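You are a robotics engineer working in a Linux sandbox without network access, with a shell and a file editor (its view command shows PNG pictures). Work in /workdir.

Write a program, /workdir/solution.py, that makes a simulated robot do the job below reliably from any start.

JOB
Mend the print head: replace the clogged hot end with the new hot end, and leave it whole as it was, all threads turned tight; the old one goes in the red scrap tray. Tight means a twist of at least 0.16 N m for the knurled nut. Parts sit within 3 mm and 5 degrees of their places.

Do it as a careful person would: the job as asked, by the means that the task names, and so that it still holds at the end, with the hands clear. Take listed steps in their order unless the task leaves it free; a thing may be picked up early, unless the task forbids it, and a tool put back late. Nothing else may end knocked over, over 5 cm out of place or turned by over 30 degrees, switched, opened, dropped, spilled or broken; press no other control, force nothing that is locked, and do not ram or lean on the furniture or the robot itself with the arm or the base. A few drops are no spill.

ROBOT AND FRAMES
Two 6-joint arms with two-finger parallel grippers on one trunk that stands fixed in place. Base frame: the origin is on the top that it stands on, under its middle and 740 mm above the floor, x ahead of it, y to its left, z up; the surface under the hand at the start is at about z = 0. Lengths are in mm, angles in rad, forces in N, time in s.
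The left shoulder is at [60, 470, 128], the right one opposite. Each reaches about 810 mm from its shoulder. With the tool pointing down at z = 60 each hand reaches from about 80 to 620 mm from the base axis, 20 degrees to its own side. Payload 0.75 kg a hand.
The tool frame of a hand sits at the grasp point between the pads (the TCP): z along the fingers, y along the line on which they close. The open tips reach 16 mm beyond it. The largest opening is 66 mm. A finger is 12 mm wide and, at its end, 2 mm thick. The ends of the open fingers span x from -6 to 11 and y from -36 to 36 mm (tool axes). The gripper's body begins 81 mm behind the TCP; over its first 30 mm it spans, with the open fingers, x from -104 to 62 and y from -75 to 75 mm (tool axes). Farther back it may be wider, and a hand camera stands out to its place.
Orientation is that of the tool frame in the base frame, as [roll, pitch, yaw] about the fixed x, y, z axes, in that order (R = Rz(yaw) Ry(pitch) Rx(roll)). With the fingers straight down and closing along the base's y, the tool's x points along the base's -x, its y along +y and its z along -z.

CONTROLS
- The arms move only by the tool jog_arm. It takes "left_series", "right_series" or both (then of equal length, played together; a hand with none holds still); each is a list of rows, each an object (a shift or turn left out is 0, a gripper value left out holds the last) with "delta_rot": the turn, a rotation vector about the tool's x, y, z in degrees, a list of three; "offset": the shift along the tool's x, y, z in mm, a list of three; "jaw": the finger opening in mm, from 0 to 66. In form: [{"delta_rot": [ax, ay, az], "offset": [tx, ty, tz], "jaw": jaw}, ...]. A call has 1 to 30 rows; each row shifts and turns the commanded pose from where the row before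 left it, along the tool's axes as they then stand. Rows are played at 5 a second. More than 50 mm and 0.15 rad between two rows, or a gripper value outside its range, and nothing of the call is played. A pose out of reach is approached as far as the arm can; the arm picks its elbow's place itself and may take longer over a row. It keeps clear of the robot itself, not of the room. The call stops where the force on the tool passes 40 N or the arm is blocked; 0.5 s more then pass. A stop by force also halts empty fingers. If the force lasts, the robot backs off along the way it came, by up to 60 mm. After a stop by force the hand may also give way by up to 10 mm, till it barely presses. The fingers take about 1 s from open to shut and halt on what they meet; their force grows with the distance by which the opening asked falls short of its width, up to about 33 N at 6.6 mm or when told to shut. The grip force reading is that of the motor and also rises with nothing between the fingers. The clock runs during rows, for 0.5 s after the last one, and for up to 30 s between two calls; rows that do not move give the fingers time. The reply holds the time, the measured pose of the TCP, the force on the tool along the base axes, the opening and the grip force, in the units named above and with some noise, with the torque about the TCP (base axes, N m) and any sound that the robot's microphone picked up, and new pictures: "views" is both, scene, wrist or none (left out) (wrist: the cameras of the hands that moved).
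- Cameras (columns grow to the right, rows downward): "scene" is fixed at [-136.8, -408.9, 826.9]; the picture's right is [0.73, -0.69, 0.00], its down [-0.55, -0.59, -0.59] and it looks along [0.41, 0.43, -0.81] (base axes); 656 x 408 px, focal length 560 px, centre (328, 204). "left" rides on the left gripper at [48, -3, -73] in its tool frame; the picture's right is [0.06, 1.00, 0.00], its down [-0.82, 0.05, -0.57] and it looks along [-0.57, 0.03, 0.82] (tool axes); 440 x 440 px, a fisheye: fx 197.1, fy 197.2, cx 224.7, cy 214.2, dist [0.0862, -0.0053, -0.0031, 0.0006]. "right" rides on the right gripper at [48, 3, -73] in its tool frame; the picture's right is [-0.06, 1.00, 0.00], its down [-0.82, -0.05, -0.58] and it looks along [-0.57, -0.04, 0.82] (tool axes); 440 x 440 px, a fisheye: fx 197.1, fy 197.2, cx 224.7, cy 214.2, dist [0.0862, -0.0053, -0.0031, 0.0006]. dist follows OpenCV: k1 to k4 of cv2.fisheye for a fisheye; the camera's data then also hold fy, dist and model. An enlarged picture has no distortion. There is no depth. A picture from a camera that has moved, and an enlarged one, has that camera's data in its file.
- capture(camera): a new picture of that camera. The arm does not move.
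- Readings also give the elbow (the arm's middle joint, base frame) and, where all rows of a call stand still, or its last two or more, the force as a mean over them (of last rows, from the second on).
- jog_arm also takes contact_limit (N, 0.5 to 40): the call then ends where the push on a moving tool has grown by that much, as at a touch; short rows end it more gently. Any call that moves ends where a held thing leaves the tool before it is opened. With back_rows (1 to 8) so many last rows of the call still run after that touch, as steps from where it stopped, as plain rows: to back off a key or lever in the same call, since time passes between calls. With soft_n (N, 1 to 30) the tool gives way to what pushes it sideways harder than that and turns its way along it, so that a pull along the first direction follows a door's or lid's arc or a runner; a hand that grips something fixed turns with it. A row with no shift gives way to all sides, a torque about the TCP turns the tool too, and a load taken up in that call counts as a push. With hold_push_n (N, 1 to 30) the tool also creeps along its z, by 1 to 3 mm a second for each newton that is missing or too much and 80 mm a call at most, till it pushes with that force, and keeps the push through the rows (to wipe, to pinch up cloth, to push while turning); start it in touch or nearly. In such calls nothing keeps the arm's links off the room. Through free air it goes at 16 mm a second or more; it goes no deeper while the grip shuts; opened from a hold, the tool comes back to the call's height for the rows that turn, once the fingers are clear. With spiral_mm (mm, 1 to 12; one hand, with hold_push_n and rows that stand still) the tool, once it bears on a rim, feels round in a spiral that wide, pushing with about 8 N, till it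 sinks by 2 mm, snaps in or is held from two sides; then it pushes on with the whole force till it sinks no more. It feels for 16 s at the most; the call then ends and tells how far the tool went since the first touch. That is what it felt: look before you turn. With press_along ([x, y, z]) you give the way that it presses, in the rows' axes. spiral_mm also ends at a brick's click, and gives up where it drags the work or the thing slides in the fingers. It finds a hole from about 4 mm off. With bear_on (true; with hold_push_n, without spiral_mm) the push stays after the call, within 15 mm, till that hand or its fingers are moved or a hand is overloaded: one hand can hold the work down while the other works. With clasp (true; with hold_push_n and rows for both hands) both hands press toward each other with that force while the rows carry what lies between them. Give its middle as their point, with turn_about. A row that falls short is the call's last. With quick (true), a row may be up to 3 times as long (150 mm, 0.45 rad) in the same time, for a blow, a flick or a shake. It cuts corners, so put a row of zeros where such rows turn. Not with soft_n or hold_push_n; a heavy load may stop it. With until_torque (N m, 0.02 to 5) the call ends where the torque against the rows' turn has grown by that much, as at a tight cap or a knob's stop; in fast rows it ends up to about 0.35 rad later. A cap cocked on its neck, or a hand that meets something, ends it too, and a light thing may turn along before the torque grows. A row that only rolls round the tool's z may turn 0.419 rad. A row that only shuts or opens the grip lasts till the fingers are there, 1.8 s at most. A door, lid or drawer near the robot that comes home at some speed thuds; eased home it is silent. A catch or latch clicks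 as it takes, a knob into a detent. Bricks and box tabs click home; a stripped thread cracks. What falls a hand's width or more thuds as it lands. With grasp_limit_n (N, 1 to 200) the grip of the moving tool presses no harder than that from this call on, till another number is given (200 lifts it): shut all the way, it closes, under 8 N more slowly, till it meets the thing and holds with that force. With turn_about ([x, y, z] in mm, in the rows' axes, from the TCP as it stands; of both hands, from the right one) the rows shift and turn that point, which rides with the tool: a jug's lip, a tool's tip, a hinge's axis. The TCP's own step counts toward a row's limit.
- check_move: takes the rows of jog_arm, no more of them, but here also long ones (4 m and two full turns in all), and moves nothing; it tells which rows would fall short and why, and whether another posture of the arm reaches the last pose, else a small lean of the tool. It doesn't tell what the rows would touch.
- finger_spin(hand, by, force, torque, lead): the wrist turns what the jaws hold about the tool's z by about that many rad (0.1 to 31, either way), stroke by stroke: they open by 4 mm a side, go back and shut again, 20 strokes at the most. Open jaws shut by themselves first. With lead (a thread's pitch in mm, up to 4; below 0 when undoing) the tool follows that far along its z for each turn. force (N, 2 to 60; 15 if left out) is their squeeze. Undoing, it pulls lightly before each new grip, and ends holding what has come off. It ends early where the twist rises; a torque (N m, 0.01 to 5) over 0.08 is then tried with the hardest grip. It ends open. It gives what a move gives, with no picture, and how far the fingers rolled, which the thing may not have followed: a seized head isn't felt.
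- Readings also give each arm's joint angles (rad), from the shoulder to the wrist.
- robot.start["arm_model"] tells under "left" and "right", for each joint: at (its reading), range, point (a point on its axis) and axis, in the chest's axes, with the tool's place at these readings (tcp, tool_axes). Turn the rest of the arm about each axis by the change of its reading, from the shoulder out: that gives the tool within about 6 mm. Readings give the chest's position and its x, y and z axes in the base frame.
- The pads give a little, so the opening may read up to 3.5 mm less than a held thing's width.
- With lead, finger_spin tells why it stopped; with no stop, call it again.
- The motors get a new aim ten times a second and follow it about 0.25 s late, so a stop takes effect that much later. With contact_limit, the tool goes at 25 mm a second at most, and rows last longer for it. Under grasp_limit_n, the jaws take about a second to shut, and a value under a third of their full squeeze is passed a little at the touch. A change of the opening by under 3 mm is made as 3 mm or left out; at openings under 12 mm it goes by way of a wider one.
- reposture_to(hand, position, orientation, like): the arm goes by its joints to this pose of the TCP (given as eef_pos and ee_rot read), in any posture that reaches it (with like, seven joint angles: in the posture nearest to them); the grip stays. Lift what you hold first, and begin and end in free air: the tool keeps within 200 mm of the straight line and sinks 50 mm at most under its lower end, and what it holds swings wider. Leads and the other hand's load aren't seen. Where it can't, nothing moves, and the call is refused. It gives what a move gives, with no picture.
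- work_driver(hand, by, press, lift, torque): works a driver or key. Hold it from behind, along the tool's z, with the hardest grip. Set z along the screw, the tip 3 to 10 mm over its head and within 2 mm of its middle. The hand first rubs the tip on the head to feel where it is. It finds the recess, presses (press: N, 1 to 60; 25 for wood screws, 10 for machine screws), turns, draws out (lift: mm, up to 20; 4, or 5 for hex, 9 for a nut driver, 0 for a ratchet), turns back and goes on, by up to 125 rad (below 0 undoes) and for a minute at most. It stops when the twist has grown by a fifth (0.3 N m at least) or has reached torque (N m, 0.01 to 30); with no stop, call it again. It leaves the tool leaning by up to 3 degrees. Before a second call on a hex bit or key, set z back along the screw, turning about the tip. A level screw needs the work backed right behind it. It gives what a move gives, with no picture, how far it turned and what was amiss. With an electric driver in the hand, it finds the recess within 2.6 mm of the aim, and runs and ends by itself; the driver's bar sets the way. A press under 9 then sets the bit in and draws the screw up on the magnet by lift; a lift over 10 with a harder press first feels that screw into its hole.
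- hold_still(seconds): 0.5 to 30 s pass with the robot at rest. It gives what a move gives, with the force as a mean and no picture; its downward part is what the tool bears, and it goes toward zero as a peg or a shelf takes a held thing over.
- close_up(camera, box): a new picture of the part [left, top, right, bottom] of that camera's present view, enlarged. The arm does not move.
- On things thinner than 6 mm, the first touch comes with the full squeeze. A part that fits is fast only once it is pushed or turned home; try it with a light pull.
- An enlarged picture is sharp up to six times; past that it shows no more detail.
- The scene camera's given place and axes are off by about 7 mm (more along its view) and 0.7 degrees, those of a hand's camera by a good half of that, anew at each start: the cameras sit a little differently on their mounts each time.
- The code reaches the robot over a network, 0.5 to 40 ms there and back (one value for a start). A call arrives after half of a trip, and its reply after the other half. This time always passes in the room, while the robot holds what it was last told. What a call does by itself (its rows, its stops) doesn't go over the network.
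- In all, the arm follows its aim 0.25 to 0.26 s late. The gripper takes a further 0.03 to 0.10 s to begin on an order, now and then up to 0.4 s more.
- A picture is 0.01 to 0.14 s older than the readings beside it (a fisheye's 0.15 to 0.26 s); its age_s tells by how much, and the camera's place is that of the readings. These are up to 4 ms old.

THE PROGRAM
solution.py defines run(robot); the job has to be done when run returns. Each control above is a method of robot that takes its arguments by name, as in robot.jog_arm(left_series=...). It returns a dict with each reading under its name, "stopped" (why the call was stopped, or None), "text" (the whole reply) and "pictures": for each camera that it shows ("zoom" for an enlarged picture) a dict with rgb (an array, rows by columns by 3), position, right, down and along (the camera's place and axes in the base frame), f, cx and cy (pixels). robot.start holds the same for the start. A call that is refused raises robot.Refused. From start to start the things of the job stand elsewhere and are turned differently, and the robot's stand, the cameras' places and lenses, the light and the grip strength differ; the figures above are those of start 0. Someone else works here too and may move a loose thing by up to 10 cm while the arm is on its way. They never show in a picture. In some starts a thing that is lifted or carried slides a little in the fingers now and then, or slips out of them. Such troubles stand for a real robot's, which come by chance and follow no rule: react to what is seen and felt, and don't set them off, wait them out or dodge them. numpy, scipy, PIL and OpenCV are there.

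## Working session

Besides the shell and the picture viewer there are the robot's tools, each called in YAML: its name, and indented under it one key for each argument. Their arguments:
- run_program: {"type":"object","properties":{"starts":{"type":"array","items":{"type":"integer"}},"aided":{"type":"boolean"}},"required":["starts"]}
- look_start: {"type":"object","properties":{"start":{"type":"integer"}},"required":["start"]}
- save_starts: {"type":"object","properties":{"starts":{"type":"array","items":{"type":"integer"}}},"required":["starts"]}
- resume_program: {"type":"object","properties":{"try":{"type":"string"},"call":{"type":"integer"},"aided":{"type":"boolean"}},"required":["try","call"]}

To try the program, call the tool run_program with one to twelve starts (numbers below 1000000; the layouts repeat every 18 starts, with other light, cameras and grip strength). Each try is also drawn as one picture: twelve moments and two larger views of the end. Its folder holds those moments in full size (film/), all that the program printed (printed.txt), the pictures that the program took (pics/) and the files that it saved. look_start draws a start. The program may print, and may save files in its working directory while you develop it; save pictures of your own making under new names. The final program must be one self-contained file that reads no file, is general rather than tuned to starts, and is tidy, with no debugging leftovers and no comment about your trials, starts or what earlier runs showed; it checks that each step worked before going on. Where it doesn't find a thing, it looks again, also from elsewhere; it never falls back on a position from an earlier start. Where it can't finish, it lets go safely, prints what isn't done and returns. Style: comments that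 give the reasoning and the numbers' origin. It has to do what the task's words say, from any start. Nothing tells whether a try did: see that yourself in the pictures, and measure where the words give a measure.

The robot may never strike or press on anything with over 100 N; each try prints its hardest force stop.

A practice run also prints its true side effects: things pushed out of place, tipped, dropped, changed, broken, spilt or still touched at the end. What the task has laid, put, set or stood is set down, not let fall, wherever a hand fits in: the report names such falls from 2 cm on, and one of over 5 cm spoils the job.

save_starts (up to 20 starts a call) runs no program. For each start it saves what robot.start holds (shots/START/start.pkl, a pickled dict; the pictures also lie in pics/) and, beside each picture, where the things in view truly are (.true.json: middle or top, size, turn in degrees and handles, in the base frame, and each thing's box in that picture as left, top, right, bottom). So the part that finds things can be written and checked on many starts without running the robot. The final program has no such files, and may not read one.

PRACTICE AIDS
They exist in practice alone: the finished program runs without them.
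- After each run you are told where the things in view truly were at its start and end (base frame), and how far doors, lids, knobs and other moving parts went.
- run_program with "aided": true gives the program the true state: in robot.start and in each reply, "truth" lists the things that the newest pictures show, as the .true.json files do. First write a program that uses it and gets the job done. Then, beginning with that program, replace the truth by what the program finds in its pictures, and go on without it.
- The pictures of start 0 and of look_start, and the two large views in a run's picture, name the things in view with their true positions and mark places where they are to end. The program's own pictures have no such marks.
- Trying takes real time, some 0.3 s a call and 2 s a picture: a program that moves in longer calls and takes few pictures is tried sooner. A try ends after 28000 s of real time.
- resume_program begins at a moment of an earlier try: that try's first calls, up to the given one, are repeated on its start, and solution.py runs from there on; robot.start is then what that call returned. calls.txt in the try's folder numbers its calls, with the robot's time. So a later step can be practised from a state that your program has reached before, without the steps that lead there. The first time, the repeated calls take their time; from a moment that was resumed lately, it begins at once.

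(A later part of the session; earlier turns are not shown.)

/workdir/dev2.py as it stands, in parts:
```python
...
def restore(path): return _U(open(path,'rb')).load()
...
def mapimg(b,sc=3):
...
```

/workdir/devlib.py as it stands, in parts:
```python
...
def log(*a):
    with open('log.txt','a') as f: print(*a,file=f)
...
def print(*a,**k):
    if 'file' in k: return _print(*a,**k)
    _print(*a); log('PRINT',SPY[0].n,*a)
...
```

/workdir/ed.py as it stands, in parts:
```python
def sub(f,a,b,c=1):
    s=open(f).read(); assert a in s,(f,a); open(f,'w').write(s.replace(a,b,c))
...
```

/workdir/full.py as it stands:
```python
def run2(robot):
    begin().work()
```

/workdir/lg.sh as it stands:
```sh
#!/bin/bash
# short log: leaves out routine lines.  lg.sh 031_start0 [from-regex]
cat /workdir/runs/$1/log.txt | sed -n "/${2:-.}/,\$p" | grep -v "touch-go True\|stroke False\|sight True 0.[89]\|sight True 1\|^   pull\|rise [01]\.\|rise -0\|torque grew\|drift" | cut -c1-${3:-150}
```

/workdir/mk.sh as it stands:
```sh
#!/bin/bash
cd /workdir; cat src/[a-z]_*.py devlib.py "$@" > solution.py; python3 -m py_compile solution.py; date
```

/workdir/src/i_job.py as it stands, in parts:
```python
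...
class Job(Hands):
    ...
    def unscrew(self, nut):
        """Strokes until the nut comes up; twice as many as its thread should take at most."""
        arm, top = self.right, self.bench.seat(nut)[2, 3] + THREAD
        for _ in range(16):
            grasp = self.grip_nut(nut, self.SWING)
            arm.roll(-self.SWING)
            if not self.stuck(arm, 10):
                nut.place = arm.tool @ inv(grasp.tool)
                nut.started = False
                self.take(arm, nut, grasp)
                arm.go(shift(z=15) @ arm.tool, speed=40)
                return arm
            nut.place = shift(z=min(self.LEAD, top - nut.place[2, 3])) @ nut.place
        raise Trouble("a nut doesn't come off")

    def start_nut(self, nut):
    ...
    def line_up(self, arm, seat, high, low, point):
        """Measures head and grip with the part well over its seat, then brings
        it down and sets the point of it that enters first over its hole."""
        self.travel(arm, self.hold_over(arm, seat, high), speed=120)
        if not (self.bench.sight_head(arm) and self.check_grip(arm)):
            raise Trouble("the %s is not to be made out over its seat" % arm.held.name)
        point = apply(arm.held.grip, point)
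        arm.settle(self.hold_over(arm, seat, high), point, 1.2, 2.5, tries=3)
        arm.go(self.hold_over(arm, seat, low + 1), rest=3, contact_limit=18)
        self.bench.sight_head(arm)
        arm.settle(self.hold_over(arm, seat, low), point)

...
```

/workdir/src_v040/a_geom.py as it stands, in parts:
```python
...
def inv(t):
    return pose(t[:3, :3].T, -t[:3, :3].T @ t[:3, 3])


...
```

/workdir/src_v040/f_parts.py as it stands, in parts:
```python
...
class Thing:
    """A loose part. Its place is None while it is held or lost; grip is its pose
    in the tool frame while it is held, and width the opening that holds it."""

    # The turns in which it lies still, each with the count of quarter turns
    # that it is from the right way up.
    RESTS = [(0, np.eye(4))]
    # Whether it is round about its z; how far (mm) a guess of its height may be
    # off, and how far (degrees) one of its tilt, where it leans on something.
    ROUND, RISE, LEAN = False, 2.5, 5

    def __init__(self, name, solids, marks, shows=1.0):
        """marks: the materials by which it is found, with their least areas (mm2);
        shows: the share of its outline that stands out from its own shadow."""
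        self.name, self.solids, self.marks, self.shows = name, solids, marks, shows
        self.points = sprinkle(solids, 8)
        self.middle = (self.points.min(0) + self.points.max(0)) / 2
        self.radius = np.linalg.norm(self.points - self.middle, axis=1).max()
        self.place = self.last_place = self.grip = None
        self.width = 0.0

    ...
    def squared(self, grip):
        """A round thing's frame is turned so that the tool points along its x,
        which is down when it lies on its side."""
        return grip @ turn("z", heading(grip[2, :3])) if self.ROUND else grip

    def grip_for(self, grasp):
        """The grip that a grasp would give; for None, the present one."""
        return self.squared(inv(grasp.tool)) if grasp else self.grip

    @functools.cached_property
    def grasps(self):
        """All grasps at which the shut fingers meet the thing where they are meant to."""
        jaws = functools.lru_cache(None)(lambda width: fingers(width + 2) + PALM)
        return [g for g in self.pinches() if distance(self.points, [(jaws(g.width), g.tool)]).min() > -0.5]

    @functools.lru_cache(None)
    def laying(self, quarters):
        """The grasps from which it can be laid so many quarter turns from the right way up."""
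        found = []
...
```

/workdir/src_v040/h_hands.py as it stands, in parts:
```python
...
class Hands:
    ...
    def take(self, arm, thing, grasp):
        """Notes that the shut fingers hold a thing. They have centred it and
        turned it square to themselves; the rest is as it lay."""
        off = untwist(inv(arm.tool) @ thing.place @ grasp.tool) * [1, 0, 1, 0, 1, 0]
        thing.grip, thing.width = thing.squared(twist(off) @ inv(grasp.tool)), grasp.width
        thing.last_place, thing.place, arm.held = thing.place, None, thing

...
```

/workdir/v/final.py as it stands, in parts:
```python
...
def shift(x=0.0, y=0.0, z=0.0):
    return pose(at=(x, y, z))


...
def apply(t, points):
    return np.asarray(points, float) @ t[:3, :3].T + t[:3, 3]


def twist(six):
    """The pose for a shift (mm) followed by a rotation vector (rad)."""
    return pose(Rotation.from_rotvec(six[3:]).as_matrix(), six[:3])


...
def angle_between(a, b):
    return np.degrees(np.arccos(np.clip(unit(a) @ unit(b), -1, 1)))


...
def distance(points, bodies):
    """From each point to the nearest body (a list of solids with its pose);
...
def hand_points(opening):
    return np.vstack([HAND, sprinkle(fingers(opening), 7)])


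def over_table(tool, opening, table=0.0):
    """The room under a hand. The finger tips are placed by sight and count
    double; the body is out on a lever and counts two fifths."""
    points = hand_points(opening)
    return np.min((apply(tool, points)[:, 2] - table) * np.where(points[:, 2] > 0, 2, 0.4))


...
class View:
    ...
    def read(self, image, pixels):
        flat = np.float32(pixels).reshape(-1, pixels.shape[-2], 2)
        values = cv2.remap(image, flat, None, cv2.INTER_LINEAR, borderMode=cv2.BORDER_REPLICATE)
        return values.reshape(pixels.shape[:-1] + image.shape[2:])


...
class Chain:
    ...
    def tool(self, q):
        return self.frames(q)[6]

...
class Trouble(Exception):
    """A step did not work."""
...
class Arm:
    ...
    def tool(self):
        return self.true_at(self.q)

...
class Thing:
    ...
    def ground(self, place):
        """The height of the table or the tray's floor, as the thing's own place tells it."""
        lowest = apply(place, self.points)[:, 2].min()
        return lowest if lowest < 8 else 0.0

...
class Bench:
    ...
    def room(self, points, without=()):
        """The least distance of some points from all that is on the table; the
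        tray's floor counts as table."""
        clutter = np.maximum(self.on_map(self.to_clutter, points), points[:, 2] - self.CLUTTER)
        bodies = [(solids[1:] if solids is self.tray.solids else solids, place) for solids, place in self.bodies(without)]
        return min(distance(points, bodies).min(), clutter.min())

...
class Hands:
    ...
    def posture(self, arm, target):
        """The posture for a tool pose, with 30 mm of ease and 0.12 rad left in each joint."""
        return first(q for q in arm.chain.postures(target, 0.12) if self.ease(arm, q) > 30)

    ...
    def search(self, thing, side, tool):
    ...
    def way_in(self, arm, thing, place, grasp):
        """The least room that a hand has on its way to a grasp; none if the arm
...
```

run_program:
  starts: [100,101,102,103,104,105]

```text
start 100: the program ran to its end; ended at 1018 s after 633 calls; force stops 0; side effects: none; picture: runs/041_start100/film.png
truly, at the start (base frame, mm): new hot end middle [105.0, 9.0, 12.0], turned -167.0 degrees; extruder middle [198.0, -40.0, 94.0], turned -90.0 degrees; knurled nut middle [191.0, -12.0, 116.0], turned -90.0 degrees; knurled nut middle [191.0, -68.0, 116.0], turned -90.0 degrees; scrap top [206.0, -215.0, 4.0], turned -87.0 degrees; print head leaflet middle [446.0, -131.0, 133.0], turned -71.0 degrees; red scrap tray middle [206.0, -215.0, 16.0], turned -87.0 degrees; spacer middle [322.0, 217.0, 6.0], turned -101.0 degrees; spacer middle [253.0, 218.0, 6.0], turned -99.0 degrees; crank middle [388.0, 209.0, 16.0], turned -82.0 degrees; planet gear middle [184.0, 221.0, 11.0], turned -72.0 degrees; planet gear middle [252.0, 286.0, 11.0], turned -77.0 degrees; spacer middle [321.0, 284.0, 6.0], turned -92.0 degrees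; thumb nut middle [387.0, 280.0, 8.0], turned -90.0 degrees; planet gear middle [189.0, 287.0, 11.0], turned -115.0 degrees; brass bush middle [253.0, 350.0, 11.0], turned -109.0 degrees
truly, at the end (base frame, mm): new hot end middle [191.0, -40.0, 55.0], turned -7.0 degrees; extruder middle [198.0, -40.0, 94.0], turned -90.0 degrees; knurled nut middle [191.0, -12.0, 116.0], turned 89.0 degrees; knurled nut middle [191.0, -68.0, 116.0], turned 90.0 degrees; clogged hot end middle [203.0, -206.0, 16.0], turned 169.0 degrees; scrap top [206.0, -214.0, 4.0], turned -87.0 degrees; gearbox leaflet middle [574.0, 540.0, 133.0], turned -90.0 degrees; thumb nut middle [380.0, 412.0, 8.0], turned -90.0 degrees; sun gear middle [315.0, 415.0, 24.0], turned -72.0 degrees; large bearing middle [388.0, 350.0, 4.0], turned -83.0 degrees; thumb nut middle [316.0, 350.0, 8.0], turned -90.0 degrees; thumb nut middle [387.0, 280.0, 8.0], turned -90.0 degrees; brass bush middle [254.0, 411.0, 11.0], turned -76.0 degrees; spacer middle [321.0, 284.0, 6.0], turned -92.0 degrees; brass bush middle [253.0, 350.0, 11.0], turned -109.0 degrees; crank middle [388.0, 209.0, 16.0], turned -82.0 degrees
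trying again: the extruder is not to be made out over its seat
nut tightened to 0.26 N m
nut tightened to 0.25 N m
the print head is mended

start 101: the program ran to its end; ended at 928 s after 628 calls; force stops 0; side effects: none; picture: runs/041_start101/film.png
truly, at the start (base frame, mm): new hot end middle [123.0, -15.0, 12.0], turned 82.0 degrees; extruder middle [248.0, -40.0, 94.0], turned -90.0 degrees; knurled nut middle [241.0, -12.0, 116.0], turned -90.0 degrees; knurled nut middle [241.0, -68.0, 116.0], turned -90.0 degrees; scrap top [256.0, -215.0, 4.0], turned -87.0 degrees; sun gear middle [365.0, 415.0, 24.0], turned -72.0 degrees; thumb nut middle [431.0, 412.0, 8.0], turned -90.0 degrees; brass bush middle [305.0, 411.0, 11.0], turned -76.0 degrees; red scrap tray middle [256.0, -215.0, 16.0], turned -87.0 degrees; print head leaflet middle [470.0, -83.0, 133.0], turned -98.0 degrees; thumb nut middle [366.0, 350.0, 8.0], turned -90.0 degrees; gearbox base middle [299.0, 540.0, 32.0], turned -90.0 degrees; large bearing middle [438.0, 350.0, 4.0], turned -83.0 degrees; gearbox leaflet middle [625.0, 540.0, 133.0], turned -90.0 degrees; brass bush middle [303.0, 350.0, 11.0], turned -109.0 degrees; large bearing middle [235.0, 415.0, 4.0], turned -97.0 degrees
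truly, at the end (base frame, mm): new hot end middle [241.0, -40.0, 55.0], turned -173.0 degrees; extruder middle [248.0, -40.0, 94.0], turned -90.0 degrees; knurled nut middle [241.0, -12.0, 116.0], turned 100.0 degrees; knurled nut middle [241.0, -68.0, 116.0], turned -75.0 degrees; clogged hot end middle [252.0, -206.0, 16.0], turned 169.0 degrees; scrap top [256.0, -215.0, 4.0], turned -87.0 degrees; sun gear middle [365.0, 415.0, 24.0], turned -72.0 degrees; brass bush middle [305.0, 411.0, 11.0], turned -76.0 degrees; thumb nut middle [431.0, 412.0, 8.0], turned -90.0 degrees; brass bush middle [303.0, 350.0, 11.0], turned -109.0 degrees; large bearing middle [438.0, 350.0, 4.0], turned -83.0 degrees; large bearing middle [235.0, 415.0, 4.0], turned -97.0 degrees; gearbox base middle [299.0, 540.0, 32.0], turned -90.0 degrees; brass bush middle [237.0, 350.0, 11.0], turned -109.0 degrees; spacer middle [371.0, 284.0, 6.0], turned -92.0 degrees; planet gear middle [302.0, 286.0, 11.0], turned -77.0 degrees
nut tightened to 0.27 N m
nut tightened to 0.20 N m
the print head is mended

start 102: the program ran to its end; ended at 956 s after 631 calls; force stops 0; side effects: none; picture: runs/041_start102/film.png
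truly, at the start (base frame, mm): new hot end middle [377.0, -56.0, 12.0], turned -122.0 degrees; extruder middle [248.0, -90.0, 94.0], turned -90.0 degrees; knurled nut middle [241.0, -62.0, 116.0], turned -90.0 degrees; knurled nut middle [241.0, -118.0, 116.0], turned -90.0 degrees; scrap top [256.0, -265.0, 4.0], turned -87.0 degrees; gearbox base middle [299.0, 490.0, 32.0], turned -90.0 degrees; sun gear middle [365.0, 365.0, 24.0], turned -72.0 degrees; brass bush middle [305.0, 361.0, 11.0], turned -76.0 degrees; red scrap tray middle [256.0, -265.0, 16.0], turned -87.0 degrees; large bearing middle [235.0, 365.0, 4.0], turned -97.0 degrees; brass bush middle [303.0, 300.0, 11.0], turned -109.0 degrees; thumb nut middle [431.0, 362.0, 8.0], turned -90.0 degrees; brass bush middle [237.0, 300.0, 11.0], turned -109.0 degrees; thumb nut middle [366.0, 300.0, 8.0], turned -90.0 degrees; ring gear middle [279.0, 678.0, 14.0], turned -108.0 degrees; print head leaflet middle [535.0, -129.0, 133.0], turned -92.0 degrees
truly, at the end (base frame, mm): new hot end middle [241.0, -90.0, 55.0], turned -6.0 degrees; extruder middle [248.0, -90.0, 94.0], turned -90.0 degrees; knurled nut middle [241.0, -62.0, 116.0], turned 114.0 degrees; knurled nut middle [241.0, -118.0, 116.0], turned 110.0 degrees; clogged hot end middle [252.0, -256.0, 16.0], turned 169.0 degrees; scrap top [256.0, -265.0, 4.0], turned -87.0 degrees; sun gear middle [365.0, 365.0, 24.0], turned -72.0 degrees; brass bush middle [305.0, 361.0, 11.0], turned -76.0 degrees; gearbox base middle [299.0, 490.0, 32.0], turned -90.0 degrees; thumb nut middle [431.0, 362.0, 8.0], turned -90.0 degrees; thumb nut middle [366.0, 300.0, 8.0], turned -90.0 degrees; large bearing middle [438.0, 300.0, 4.0], turned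 -83.0 degrees; gearbox leaflet middle [625.0, 490.0, 133.0], turned -90.0 degrees; red scrap tray middle [256.0, -265.0, 16.0], turned -87.0 degrees; planet gear middle [302.0, 236.0, 11.0], turned -77.0 degrees; spacer middle [371.0, 234.0, 6.0], turned -92.0 degrees
nut tightened to 0.26 N m
nut tightened to 0.26 N m
the print head is mended

start 103: the program ran to its end; ended at 958 s after 599 calls; force stops 0; side effects: none; picture: runs/041_start103/film.png
truly, at the start (base frame, mm): new hot end middle [269.0, 71.0, 12.0], turned -38.0 degrees; extruder middle [198.0, -40.0, 94.0], turned -90.0 degrees; knurled nut middle [191.0, -12.0, 116.0], turned -90.0 degrees; knurled nut middle [191.0, -68.0, 116.0], turned -90.0 degrees; scrap top [206.0, -215.0, 4.0], turned -87.0 degrees; gearbox leaflet middle [574.0, 540.0, 133.0], turned -90.0 degrees; print head leaflet middle [459.0, -122.0, 133.0], turned -79.0 degrees; thumb nut middle [380.0, 412.0, 8.0], turned -90.0 degrees; sun gear middle [315.0, 415.0, 24.0], turned -72.0 degrees; red scrap tray middle [206.0, -215.0, 16.0], turned -87.0 degrees; large bearing middle [388.0, 350.0, 4.0], turned -83.0 degrees; thumb nut middle [316.0, 350.0, 8.0], turned -90.0 degrees; brass bush middle [254.0, 411.0, 11.0], turned -76.0 degrees; gearbox base middle [249.0, 540.0, 32.0], turned -90.0 degrees; brass bush middle [253.0, 350.0, 11.0], turned -109.0 degrees; thumb nut middle [387.0, 280.0, 8.0], turned -90.0 degrees
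truly, at the end (base frame, mm): new hot end middle [191.0, -40.0, 55.0], turned 11.0 degrees; extruder middle [198.0, -39.0, 94.0], turned -90.0 degrees; knurled nut middle [191.0, -12.0, 116.0], turned 92.0 degrees; knurled nut middle [191.0, -68.0, 116.0], turned 86.0 degrees; clogged hot end middle [205.0, -207.0, 16.0], turned 167.0 degrees; scrap top [206.0, -215.0, 4.0], turned -87.0 degrees; thumb nut middle [380.0, 412.0, 8.0], turned -90.0 degrees; gearbox leaflet middle [574.0, 540.0, 133.0], turned -90.0 degrees; sun gear middle [315.0, 415.0, 24.0], turned -72.0 degrees; large bearing middle [388.0, 350.0, 4.0], turned -83.0 degrees; thumb nut middle [316.0, 350.0, 8.0], turned -90.0 degrees; thumb nut middle [387.0, 280.0, 8.0], turned -90.0 degrees; brass bush middle [254.0, 411.0, 11.0], turned -76.0 degrees; spacer middle [321.0, 284.0, 6.0], turned -92.0 degrees; brass bush middle [253.0, 350.0, 11.0], turned -109.0 degrees; planet gear middle [252.0, 286.0, 11.0], turned -77.0 degrees
trying again: there is no room to grip the extruder
nut tightened to 0.37 N m
nut tightened to 0.31 N m
the print head is mended

start 104: the program ran to its end; ended at 858 s after 551 calls; force stops 0; side effects: none; picture: runs/041_start104/film.png
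truly, at the start (base frame, mm): new hot end middle [263.0, 144.0, 12.0], turned -126.0 degrees; extruder middle [198.0, -40.0, 94.0], turned -90.0 degrees; knurled nut middle [191.0, -12.0, 116.0], turned -90.0 degrees; knurled nut middle [191.0, -68.0, 116.0], turned -90.0 degrees; scrap top [214.0, -161.0, 4.0], turned 3.0 degrees; print head leaflet middle [416.0, -71.0, 133.0], turned -90.0 degrees; red scrap tray middle [214.0, -161.0, 16.0], turned 3.0 degrees; spacer middle [253.0, 217.0, 6.0], turned -99.0 degrees; spacer middle [322.0, 217.0, 6.0], turned -101.0 degrees; crank middle [388.0, 209.0, 16.0], turned -82.0 degrees; planet gear middle [184.0, 221.0, 11.0], turned -73.0 degrees; planet gear middle [252.0, 286.0, 11.0], turned -77.0 degrees; spacer middle [321.0, 284.0, 6.0], turned -92.0 degrees; planet gear middle [189.0, 287.0, 11.0], turned -115.0 degrees; thumb nut middle [387.0, 280.0, 8.0], turned -90.0 degrees; brass bush middle [253.0, 350.0, 11.0], turned -109.0 degrees
truly, at the end (base frame, mm): new hot end middle [191.0, -40.0, 55.0], turned 2.0 degrees; extruder middle [198.0, -40.0, 94.0], turned -90.0 degrees; knurled nut middle [191.0, -12.0, 116.0], turned 69.0 degrees; knurled nut middle [191.0, -68.0, 116.0], turned 101.0 degrees; clogged hot end middle [222.0, -157.0, 16.0], turned 61.0 degrees; scrap top [214.0, -161.0, 4.0], turned 3.0 degrees; sun gear middle [315.0, 415.0, 24.0], turned -72.0 degrees; thumb nut middle [381.0, 412.0, 8.0], turned -90.0 degrees; thumb nut middle [316.0, 350.0, 8.0], turned -90.0 degrees; large bearing middle [388.0, 350.0, 4.0], turned -83.0 degrees; thumb nut middle [387.0, 280.0, 8.0], turned -90.0 degrees; spacer middle [321.0, 284.0, 6.0], turned -92.0 degrees; gearbox base middle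 [249.0, 540.0, 32.0], turned -90.0 degrees; planet gear middle [252.0, 286.0, 11.0], turned -77.0 degrees; brass bush middle [187.0, 350.0, 11.0], turned -109.0 degrees; spacer middle [322.0, 217.0, 6.0], turned -101.0 degrees
nut tightened to 0.23 N m
nut tightened to 0.25 N m
the print head is mended

start 105: the program ran to its end; ended at 980 s after 653 calls; force stops 0; side effects: none; picture: runs/041_start105/film.png
truly, at the start (base frame, mm): new hot end middle [260.0, 76.0, 12.0], turned -35.0 degrees; extruder middle [198.0, -40.0, 94.0], turned -90.0 degrees; knurled nut middle [191.0, -12.0, 116.0], turned -90.0 degrees; knurled nut middle [191.0, -68.0, 116.0], turned -90.0 degrees; scrap top [206.0, -215.0, 4.0], turned -87.0 degrees; print head leaflet middle [415.0, -137.0, 133.0], turned -89.0 degrees; red scrap tray middle [206.0, -215.0, 16.0], turned -87.0 degrees; spacer middle [322.0, 217.0, 6.0], turned -101.0 degrees; spacer middle [253.0, 217.0, 6.0], turned -99.0 degrees; crank middle [388.0, 209.0, 16.0], turned -82.0 degrees; planet gear middle [184.0, 221.0, 11.0], turned -73.0 degrees; planet gear middle [252.0, 286.0, 11.0], turned -77.0 degrees; spacer middle [321.0, 284.0, 6.0], turned -92.0 degrees; thumb nut middle [387.0, 280.0, 8.0], turned -90.0 degrees; planet gear middle [189.0, 287.0, 11.0], turned -115.0 degrees; brass bush middle [253.0, 350.0, 11.0], turned -109.0 degrees
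truly, at the end (base frame, mm): new hot end middle [191.0, -40.0, 55.0], turned -165.0 degrees; extruder middle [198.0, -40.0, 94.0], turned -90.0 degrees; knurled nut middle [191.0, -12.0, 116.0], turned 103.0 degrees; knurled nut middle [191.0, -68.0, 116.0], turned 98.0 degrees; clogged hot end middle [204.0, -205.0, 16.0], turned 45.0 degrees; scrap top [206.0, -215.0, 4.0], turned -87.0 degrees; sun gear middle [315.0, 415.0, 24.0], turned -72.0 degrees; thumb nut middle [316.0, 350.0, 8.0], turned -90.0 degrees; brass bush middle [255.0, 411.0, 11.0], turned -76.0 degrees; gearbox leaflet middle [575.0, 540.0, 133.0], turned -90.0 degrees; brass bush middle [253.0, 350.0, 11.0], turned -109.0 degrees; thumb nut middle [387.0, 280.0, 8.0], turned -90.0 degrees; spacer middle [321.0, 284.0, 6.0], turned -92.0 degrees; planet gear middle [252.0, 286.0, 11.0], turned -77.0 degrees; gearbox base middle [249.0, 540.0, 32.0], turned -90.0 degrees; print head leaflet middle [415.0, -137.0, 133.0], turned -89.0 degrees
nut tightened to 0.27 N m
nut tightened to 0.25 N m
the print head is mended
```

```bash
cd /workdir; sort -k4 -n v/mem.txt | tail -2; ./lg.sh 041_start100 "== s6" | head -40; echo ------; ./lg.sh 041_start103 "== s6" | head -50
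```

```text
23:59:14 Mem: 3984 1079 2701 13 438 2905
00:00:14 Mem: 3984 1082 2710 13 426 2902
== s6 call 291 t 515
  293 sight False 0.00 n0 [ 0.1 -0.1  0.   0.   0.   0. ]
  294 measure extruder 0.95 n183 [ 2.3 -0.3  1.5  1.7  0.4  0.2]
  296 measure extruder 0.74 n194 [ 0.2 -0.2 -0.1 -0.  -0.1 -0. ]
  300 take right extruder w55.2 cost 0.0 at [ 243. -371.    0.]
  304 grip 0.04 0.26 0.91 0.91 0.91 n209 [ 7.3  0.4 11.2  0.9 12.7 -0.1]
  307 settle False 3 [-6.2  9.5  2.1]
  309 sight True 0.68 n152 [0.  0.2 0.  0.  0.  0. ]
  315 settle False 6 [-0.9  0.5 -1. ]
   sink 33.8: 34.6 [-0.7 -7.3 10.2]
   sink 24.6: 30.4 [  0.3 -12.3  18.7]
  320 sight True 0.71 n169 [ 0.2  0.1 -0.   0.  -0.  -0. ]
  321 grip 0.03 0.28 0.98 0.98 0.20 n46 [13.  -0.4 -3.7  0.9 23.5 -0.2]
  324 settle False 3 [-10.4  12.1  13.1]
   sink 33.8: 38.1 [-0.2 -6.  10.6]
   sink 24.6: 36.1 [ -2.  -15.3  17.5]
   sink 15.4: 26.8 [ -0.6 -18.6  16.5]
  336 grip 0.02 0.17 0.19 0.25 0.21 n49 [0. 0. 0. 0. 0. 0.]
PRINT 336 trying again: the extruder is not to be made out over its seat
  340 grip 0.04 0.18 0.68 0.74 0.60 n147 [ 12.    0.2 -12.1  -1.6  27.   -1. ]
  347 release extruder at [ 244.1 -377.2   -0.9]
  348 measure extruder 0.83 n244 [ 0.7 -4.4 -0.1 -0.1 -0.1  1.7]
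  350 sight False 0.00 n0 [-0.  -0.2 -0.2  0.   0.  -0.1]
  351 measure extruder 0.97 n188 [ 1.3 -0.7  1.5 -0.6 -0.2  0.6]
  353 measure extruder 0.77 n196 [ 0.2  0.3 -0.3  0.1 -0.  -0. ]
  358 take right extruder w55.2 cost 0.0 at [ 246. -382.    0.]
  362 grip 0.97 0.97 0.97 0.66 0.97 n239 [ 0.   0.1  0.  -0.  -0.1  0.1]
   sink 33.8: 30.9 [ 0.2 -0.6  2.7]
   sink 24.6: 24.0 [1.5 4.2 1. ]
   sink 15.4: 19.6 [-1.3 -0.4  3.1]
   sink 6.2: 3.8 [-0.8 -0.6  2.5]
   sink -3.0: -0.2 [1.3 4.5 6.2]
  378 release extruder at [182.6 -39.6  75.8]
== s7 call 381 t 653
  384 measure knurled nut 0.96 n124 [ 1.4 -3.3 -1.1  0.1  0.1 -0. ]
  386 measure knurled nut 0.91 n164 [ 0.2 -0.1 -0.5  0.3  0.1 -0. ]
  393 take right knurled nut w23.3 cost 0.0 at [  70. -111.   -2.]
  398 grip 0.89 0.89 0.90 0.89 0.91 n128 [ 0.2 -0.1  0.1 -0.  -0.   0.1]
   off stud [ 0.28 -0.04  3.72]
   off stud [ 0.61 -0.14  3.22]
------
== s6 call 320 t 531
PRINT 320 trying again: there is no room to grip the extruder
  322 sight False 0.81 n14 [-0.1  0.2  0.1 -0.   0.   0. ]
  324 measure extruder 0.76 n150 [-0.   0.2 -0.3  0.   0.2  0.1]
  326 sight False 0.00 n0 [-0.  0.  0. -0.  0.  0.]
  328 measure extruder 0.78 n168 [ 0.  -0.1  0.3 -0.1  0.1  0. ]
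  330 sight False 0.00 n0 [-0.  0.  0. -0.  0.  0.]
  331 measure extruder 0.93 n215 [-1.2 -0.4 -1.8  0.3  0.2 -0. ]
  333 measure extruder 0.96 n232 [ 0.1  0.1 -0.2  0.   0.  -0. ]
  336 take right extruder w55.4 cost 0.0 at [ 244. -354.    0.]
  340 grip 0.98 0.98 0.98 0.98 0.98 n202 [ 0.   0.1 -0.1  0.   0.   0.1]
  343 settle False 3 [ 1.2  0.7 -1.7]
  351 settle False 6 [ 0.5 -0.9 -1.2]
   sink 33.8: 29.2 [0.7 0.7 2.4]
   sink 24.6: 23.5 [2.2 5.  1.5]
   sink 15.4: 16.3 [1.1 3.1 2.3]
   sink 6.2: 1.3 [-0.2 -0.9  1.8]
   sink -3.0: -0.3 [ 1.3  3.3 15.3]
  358 release extruder at [176.  -32.5  75.7]
== s7 call 361 t 613
  364 sight False 0.89 n7 [-0.2  0.7  0.3 -0.2 -0.  -0. ]
  365 measure knurled nut 0.94 n132 [ 0.7  0.1 -0.9 -0.1 -0.1  0. ]
  367 measure knurled nut 0.93 n181 [-0.2 -0.3  0.2  0.2  0.1  0. ]
  370 take right knurled nut w23.8 cost 0.0 at [  80. -144.   -2.]
  374 grip 0.92 0.92 0.92 0.92 0.91 n137 [-0.1  0.1 -0.3  0.   0.1 -0. ]
   off stud [-0.54 -0.4   3.01]
   off stud [-0.34 -1.07  2.14]
   stroke True left 0.10 twist -0.351
PRINT 468 nut tightened to 0.37 N m
== s8 call 468 t 772
  471 measure knurled nut 0.81 n110 [ 0.1  0.1 -1.2 -0.2  0.1  0. ]
  473 measure knurled nut 0.83 n165 [ 0.3  0.1  0.5  0.1 -0.1  0. ]
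  478 take right knurled nut w23.8 cost 0.0 at [  93. -203.   -1.]
  482 grip 0.90 0.88 0.88 0.87 0.90 n136 [-0.4  0.1 -0.1  0.  -0.1 -0.1]
  492 settle False 6 [ 1.  -0.4 -1. ]
   off stud [0.46 0.37 4.28]
   off stud [0.28 0.4  3.77]
  502 settle False 4 [ 0.4 -0.3 -1.9]
   stroke True left 0.11 twist -0.281
PRINT 589 nut tightened to 0.31 N m
== s9 call 589 t 947
== s10 call 598 t 953
PRINT 598 the print head is mended
```

View /workdir/runs/041_start103/film.png

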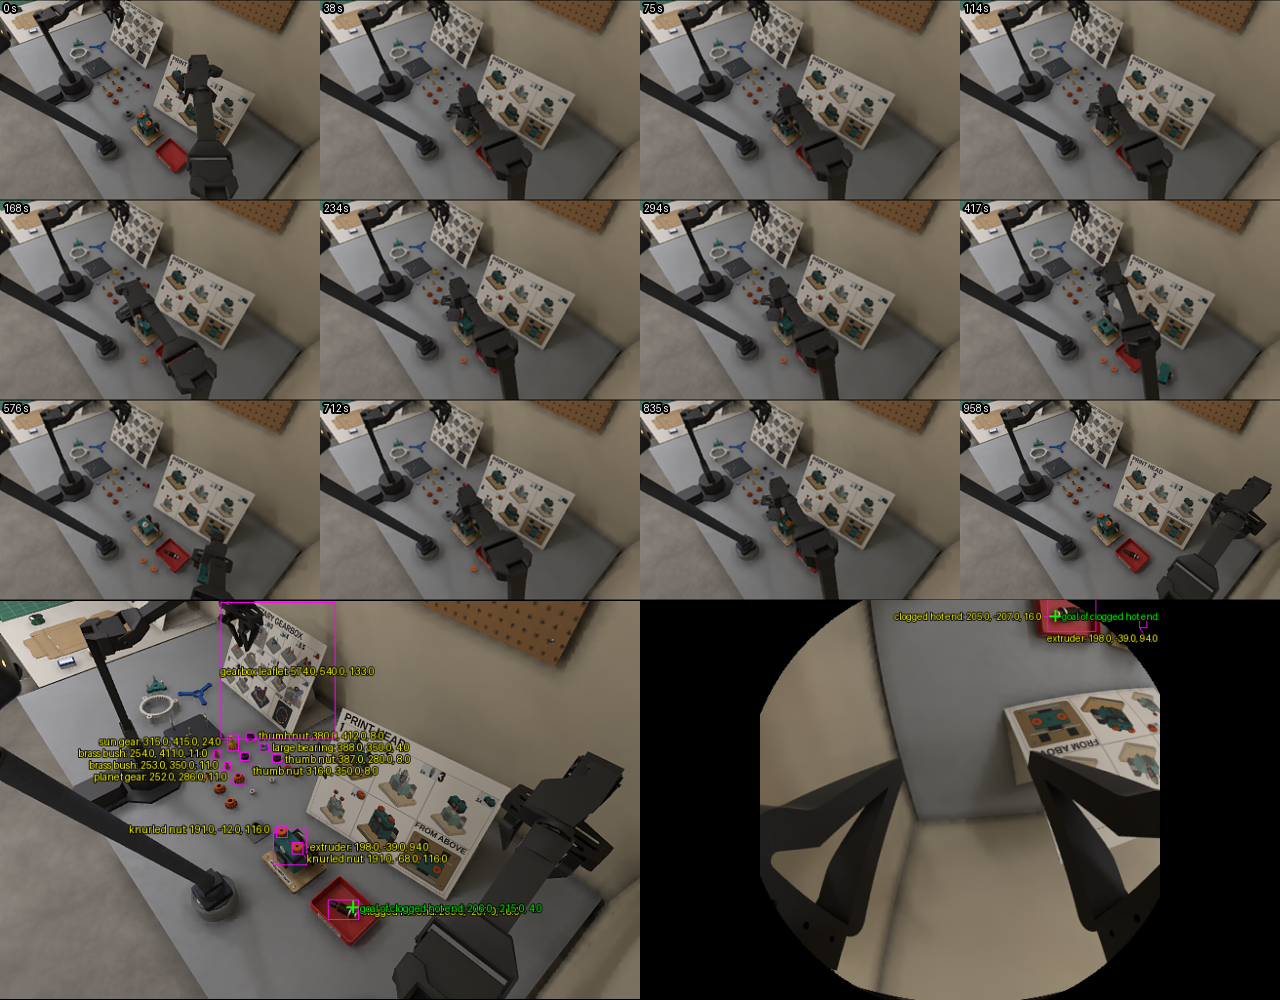

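```bash
cd /workdir && cat > t34.py <<'E'
import re,glob,numpy as np
n=0
for f in sorted(glob.glob('runs/03[1-9]*/log.txt')+glob.glob('runs/04*/log.txt')):
    last=''
    for l in open(f):
        if ' take ' in l: last=' '.join(l.split()[2:5])
        m=re.search(r' grip (.*) n\d+ \[(.*)\]',l)
        if m:
            n+=1; v=np.array(m[2].split(),float)
            if np.abs(v[:3]).max()>2.5 or np.abs(v[3:]).max()>3: print(f[5:-8],last,l.split()[0],m[1],v)
print(n)
E
python3 t34.py | cut -c1-150; grep -h "pull" runs/041_start103/log.txt runs/041_start101/log.txt
```

```text
031_start1 right knurled nut 190 1.00 [ 1.   0.2  3.3 -0.   2.2 -0.2]
031_start1 left new hot 264 0.53 [-1.2  0.1  1.5 -0.   3.8 -0.1]
031_start1 left new hot 282 0.77 [-0.4 -0.2  3.9  0.2 -9.3 -0.8]
031_start12 left new hot 288 0.58 [-1.2  0.2  1.6 -0.1  4.  -0.1]
031_start12 left new hot 306 0.71 [-0.   0.5  1.4 -0.2 -4.   0.5]
031_start8 left new hot 294 0.54 [-0.9  0.2  3.4 -0.1  5.2  0.2]
031_start8 left new hot 312 0.59 [-0.4  0.2 -1.3 -0.1 -4.6 -0.3]
031_start8 right extruder w55.5 398 0.98 [ 0.3  0.1  2.7 -0.3  0.5 -0.1]
032_start1 left new hot 281 0.55 [-1.3  0.3  2.7 -0.1  4.9  0.2]
034_start1 left new hot 267 0.48 0.68 0.67 [ 0.4 -0.4  2.3  0.3  4.4 -1. ]
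036_start1 right extruder w55.4 203 0.36 0.99 0.99 0.99 0.99 [ 0.3  0.3  5.7 -0.4  0.7  0.2]
040_start15 right clogged hot 312 0.48 0.63 0.68 0.48 0.68 [ 3.   0.3 -2.1  0.1  0.2  0.2]
040_start23 right knurled nut 134 0.75 0.93 1.00 0.99 0.99 [-2.6  0.3  3.6  0.3  0.7  0. ]
040_start26 right knurled nut 174 0.70 0.75 0.76 0.75 0.40 [-1.2 -0.   2.8  0.1 -0.6 -0.2]
041_start100 right extruder w55.2 304 0.04 0.26 0.91 0.91 0.91 [ 7.3  0.4 11.2  0.9 12.7 -0.1]
041_start100 right extruder w55.2 321 0.03 0.28 0.98 0.98 0.20 [13.  -0.4 -3.7  0.9 23.5 -0.2]
041_start100 right extruder w55.2 340 0.04 0.18 0.68 0.74 0.60 [ 12.    0.2 -12.1  -1.6  27.   -1. ]
041_start101 right knurled nut 182 0.82 0.89 0.89 0.88 0.88 [-1.9  0.1  3.  -0.  -0.1 -0.2]
041_start103 left new hot 295 0.27 0.73 0.74 0.74 0.68 [ 5.4 -0.   1.8 -0.   0.6  0.1]
334
   pull [0.06 0.08 0.09 0.07 0.11 0.09] 34.6
   pull [0.31 0.37 0.39 0.41 0.41 0.26] 23.8
   pull [0.31 0.24 0.46 0.44 0.5  0.46] 23.5
   pull [0.08 0.04 0.1  0.07 0.04 0.08] 35.4
   pull [0.32 0.35 0.38 0.41 0.37 0.32] 23.8
   pull [0.39 0.3  0.34 0.38 0.38 0.31] 23.8
   pull [0.13 0.09 0.12 0.07 0.1  0.08] 35.2
   pull [0.32 0.34 0.25 0.37 0.34 0.33] 23.5
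   pull [0.32 0.37 0.28 0.28 0.36 0.36] 23.4
   pull [0.14 0.13 0.13 0.11 0.09 0.15] 35.4
   pull [0.21 0.25 0.33 0.32 0.35 0.33] 23.5
   pull [0.41 0.35 0.23 0.27 0.39 0.31] 23.4
   pull [0.48 0.37 0.29 0.24 0.3  0.34] 23.4
   pull [0.35 0.36 0.33 0.32 0.26 0.32] 23.5
   pull [0.38 0.4  0.33 0.31 0.25 0.33] 23.7
```

```bash
cd /workdir && cat dev2.py | head -60; ./lg.sh 041_start103 "== s3" | head -14
```

```text
exec(open('/workdir/dev.py').read())
class _U(pickle.Unpickler):
    def persistent_load(s,n): return None if n=='robot' else globals()[n]
def restore(path): return _U(open(path,'rb')).load()
def mkview(d):
    v=View.__new__(View); v.__dict__.update(d); v.smooth=cv2.GaussianBlur(v.rgb.astype(np.float32),(0,0),0.8); v.tones=tone(v.smooth); return v
def fits(run,calls=None):
    V={}
    return [(e[0],V.get(id(e[1])) or V.setdefault(id(e[1]),mkview(e[1])))+tuple(e[2:]) for e in restore('/workdir/runs/%s/fits.pkl'%run) if calls is None or e[0] in calls]
def mapimg(b,sc=3):
    im=np.array([[128]*3,[255]*3,[0,0,255]],np.uint8)[b.map][::-1,::-1].copy()
    im=cv2.resize(im,None,fx=sc,fy=sc,interpolation=cv2.INTER_NEAREST)
    for s,p in b.bodies():
        for so in s:
            c=apply(p,so.corners)[:,:2]; ij=(c-b.CORNER)/b.CELL
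            px=np.c_[(b.map.shape[1]-0.5-ij[:,1])*sc,(b.map.shape[0]-.5-ij[:,0])*sc]
            cv2.polylines(im,[cv2.convexHull(px.astype(np.int32))],True,(255,0,0),1)
    return im
== s3 call 198 t 310
  204 take right extruder w55.4 cost 0.0 at [176. -33.  76.]
  208 grip 0.98 0.98 0.98 0.98 0.98 n222 [-0.   0.1  0.  -0.3 -0.1  0.1]
  213 release extruder at [ 244.9 -354.9    1.1]
  214 measure extruder 0.94 n222 [0.1 0.1 0.4 0.3 0.1 0. ]
== s4 call 214 t 338
  225 take right clogged hot end w14.6 cost 0.0 at [176. -33.  76.]
  230 measure scrap tray 0.98 n169 [-0.  -0.   0.3 -0.1  0.  -0. ]
  231 grip 0.52 0.54 0.54 0.53 0.59 n138 [0.3 0.1 0.4 0.  0.  0.1]
  235 release clogged hot end at [ 201.3 -220.    17.1]
  236 measure clogged hot end 0.54 n125 [ 0.5  0.  -1.2 -0.4  0.2  0.2]
== s5 call 236 t 378
  239 measure new hot end 0.87 n182 [-0.2 -1.3  0.5  0.6  0.4  0.1]
  240 BIG miss [-1.  -1.3 -8.6 -1.   0.5  0.2] F [ 5.2 17.6 -1.6] q [ 1.3   0.84  0.92 -0.17  1.42  0.37] way [-1. -1.  1.  1. -1.  1.] sag [-0. 15. 1
```

```bash
cd /workdir && cat > t35.py <<'E'
exec(open('dev2.py').read())
J,n=restore('runs/041_start103/ck_s6.pkl'); b=J.bench; e=b.extruder
print(e.place.round(2))
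for g in e.TO_SEAT:
    a=J.right; ways=[e.place@g.tool@shift(z=-k) for k in (0,15,35,70)]
    pts=np.vstack([apply(t,hand_points(g.opening)) for t in ways])
    print(over_table(ways[0],g.opening,e.ground(e.place)),[J.posture(a,t) is not None for t in ways],b.room(pts,[e]),J.way_in(a,e,e.place,g), distance(pts,b.leaflet).min())
cv2.imwrite('v/a.png',mapimg(b,3))
E
python3 t35.py
```

```text
[[   0.5     0.87   -0.    244.93]
 [  -0.87    0.5    -0.01 -354.79]
 [  -0.      0.      1.      1.57]
 [   0.      0.      0.      1.  ]]
14.396587338047937 [True, True, True, True] 0.0 0.0 69.57393798644601
14.391701560068658 [False, False, False, False] 0.0 -inf 110.95122512206262
```

View /workdir/v/a.png

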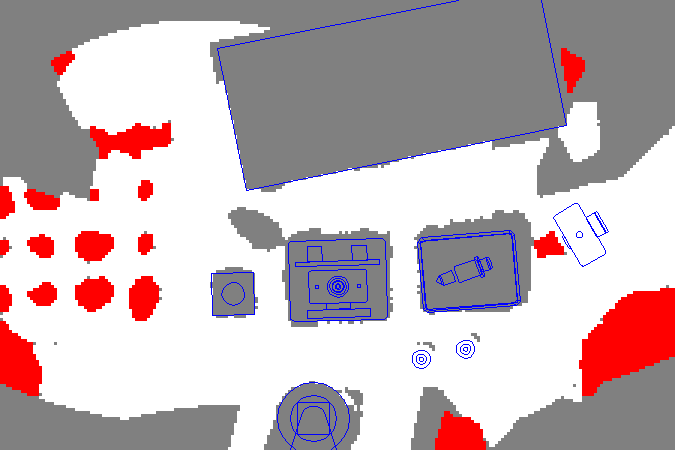

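```bash
cd /workdir && cat > /tmp/p.py <<'E'
from ed import *
sub('src/f_parts.py','''    """A loose part. Its place is None while it is held or lost; grip is its pose
    in the tool frame while it is held, and width the opening that holds it."""''','''    """A loose part. Its place is None while it is held or lost; grip is its pose in
    the tool frame while it is held (first_grip: as it was picked up), and width
    the opening that holds it."""''')
sub('src/f_parts.py','self.place = self.last_place = self.grip = None','self.place = self.last_place = self.grip = self.first_grip = None')
sub('src/f_parts.py','''    @functools.cached_property
    def grasps(self):''','''    def sits_well(self):
        """A part that has turned by over 5 degrees in the fingers is not seen well
        enough for a close fit, and would turn on at the first touch."""
        return angle_between(self.grip[:3, 2], self.first_grip[:3, 2]) < 5

    @functools.cached_property
    def grasps(self):''')
sub('src/f_parts.py','''    started = False

''','''    started = False

    def sits_well(self):
        """Over 3.5 mm from the roll axis, a stroke would drag it off its stud."""
        return super().sits_well() and np.hypot(*self.grip[:2, 3]) < 3.5

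''')
sub('src/h_hands.py','''        thing.grip, thing.width = thing.squared(twist(off) @ inv(grasp.tool)), grasp.width
        thing.last_place, thing.place, arm.held = thing.place, None, thing''','''        thing.grip = thing.first_grip = thing.squared(twist(off) @ inv(grasp.tool))
        thing.last_place, thing.place, thing.width, arm.held = thing.place, None, grasp.width, thing''')
sub('src/i_job.py','''        point = apply(arm.held.grip, point)
''','''        if not arm.held.sits_well():
            raise Trouble("the %s has shifted in the fingers" % arm.held.name)
        point = apply(arm.held.grip, point)
''')
E
python3 /tmp/p.py; ls runs/040_start19; cat runs/040_start19/printed.txt | head -30; grep -h "INJECT" runs/040_start*/log.txt
```

```text
calls.txt
ck_s1.pkl
ck_s10.pkl
ck_s2.pkl
ck_s3.pkl
ck_s4.pkl
ck_s5.pkl
ck_s6.pkl
ck_s7.pkl
ck_s8.pkl
ck_s9.pkl
film
film.png
fits.pkl
log.txt
pics
printed.txt
solution.py
truths.pkl
trying again: the knurled nut slipped out of the fingers
trying again: the extruder slipped out of the fingers
trying again: the new hot end slipped out of the fingers
trying again: the knurled nut slipped out of the fingers
nut tightened to 0.27 N m
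nut tightened to 0.25 N m
the print head is mended
   INJECT 184 knurled nut [ 274. -127.  127.]
   INJECT 266 clogged hot end [193. -48. 245.]
   INJECT 378 extruder [171. -66. 130.]
   INJECT 198 knurled nut [255. -69. 126.]
   INJECT 252 extruder [ 215. -129.  132.]
   INJECT 361 clogged hot end [259. -99. 186.]
   INJECT 631 knurled nut [128. -61.  44.]
   INJECT 192 knurled nut [222. -28. 134.]
   INJECT 241 extruder [232. -38. 144.]
   INJECT 314 new hot end [151. 105.  80.]
   INJECT 422 knurled nut [177. -10. 105.]
   INJECT 90 knurled nut [222. -63. 136.]
   INJECT 83 knurled nut [ 166. -118.  135.]
   INJECT 261 extruder [192. -88. 125.]
   INJECT 356 clogged hot end [191. -86. 167.]
   INJECT 590 knurled nut [194. -58. 117.]
   INJECT 98 knurled nut [192. -76. 146.]
   INJECT 343 new hot end [92. 83. 48.]
   INJECT 414 extruder [  86. -198.   89.]
   INJECT 589 knurled nut [ 257. -303.   73.]
```

```bash
cd /workdir && grep -l "slipped\|left the tool\|leaves the tool" runs/0[23]*/log.txt runs/041*/log.txt | grep -v "037_\|039_\|040_" | while read f; do echo $f $(grep -m2 "slipped\|left the" $f | cut -c1-200); done; ls runs | wc -l; du -sh runs; df -h /workdir | tail -1; ./mk.sh full.py
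```

```text
runs/023_start6/log.txt raise Dropped("the %s slipped out of the fingers" % self.held.name) <run_path>.Dropped: the knurled nut slipped out of the fingers
runs/031_start10/log.txt STOP 193 stopped in row 6 (right hand): the held thing left the tool; the commanded pose is now the measured one [-0.4, -1.6, -1.2] [0.14, -0.02, -0.04] PRINT 193 trying again: the extruder slipped out of the fingers
runs/033_start1/log.txt STOP 246 stopped in row 5 (left hand): the held thing left the tool; the commanded pose is now the measured one [-1.1, -0.1, -0.6] [0.01, -0.07, 0.0] raise Dropped("the %s slipped out of the fingers" % thing.name)
runs/036_start3/log.txt STOP 263 stopped in row 5 (right hand): the held thing left the tool; the commanded pose is now the measured one [0.6, 3.1, 0.8] [-0.12, 0.07, 0.06] PRINT 263 trying again: the extruder slipped out of the fingers
113
7.7G	runs
/dev/vda        252G  9.1G   73G  12% /
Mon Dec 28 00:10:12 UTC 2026
```

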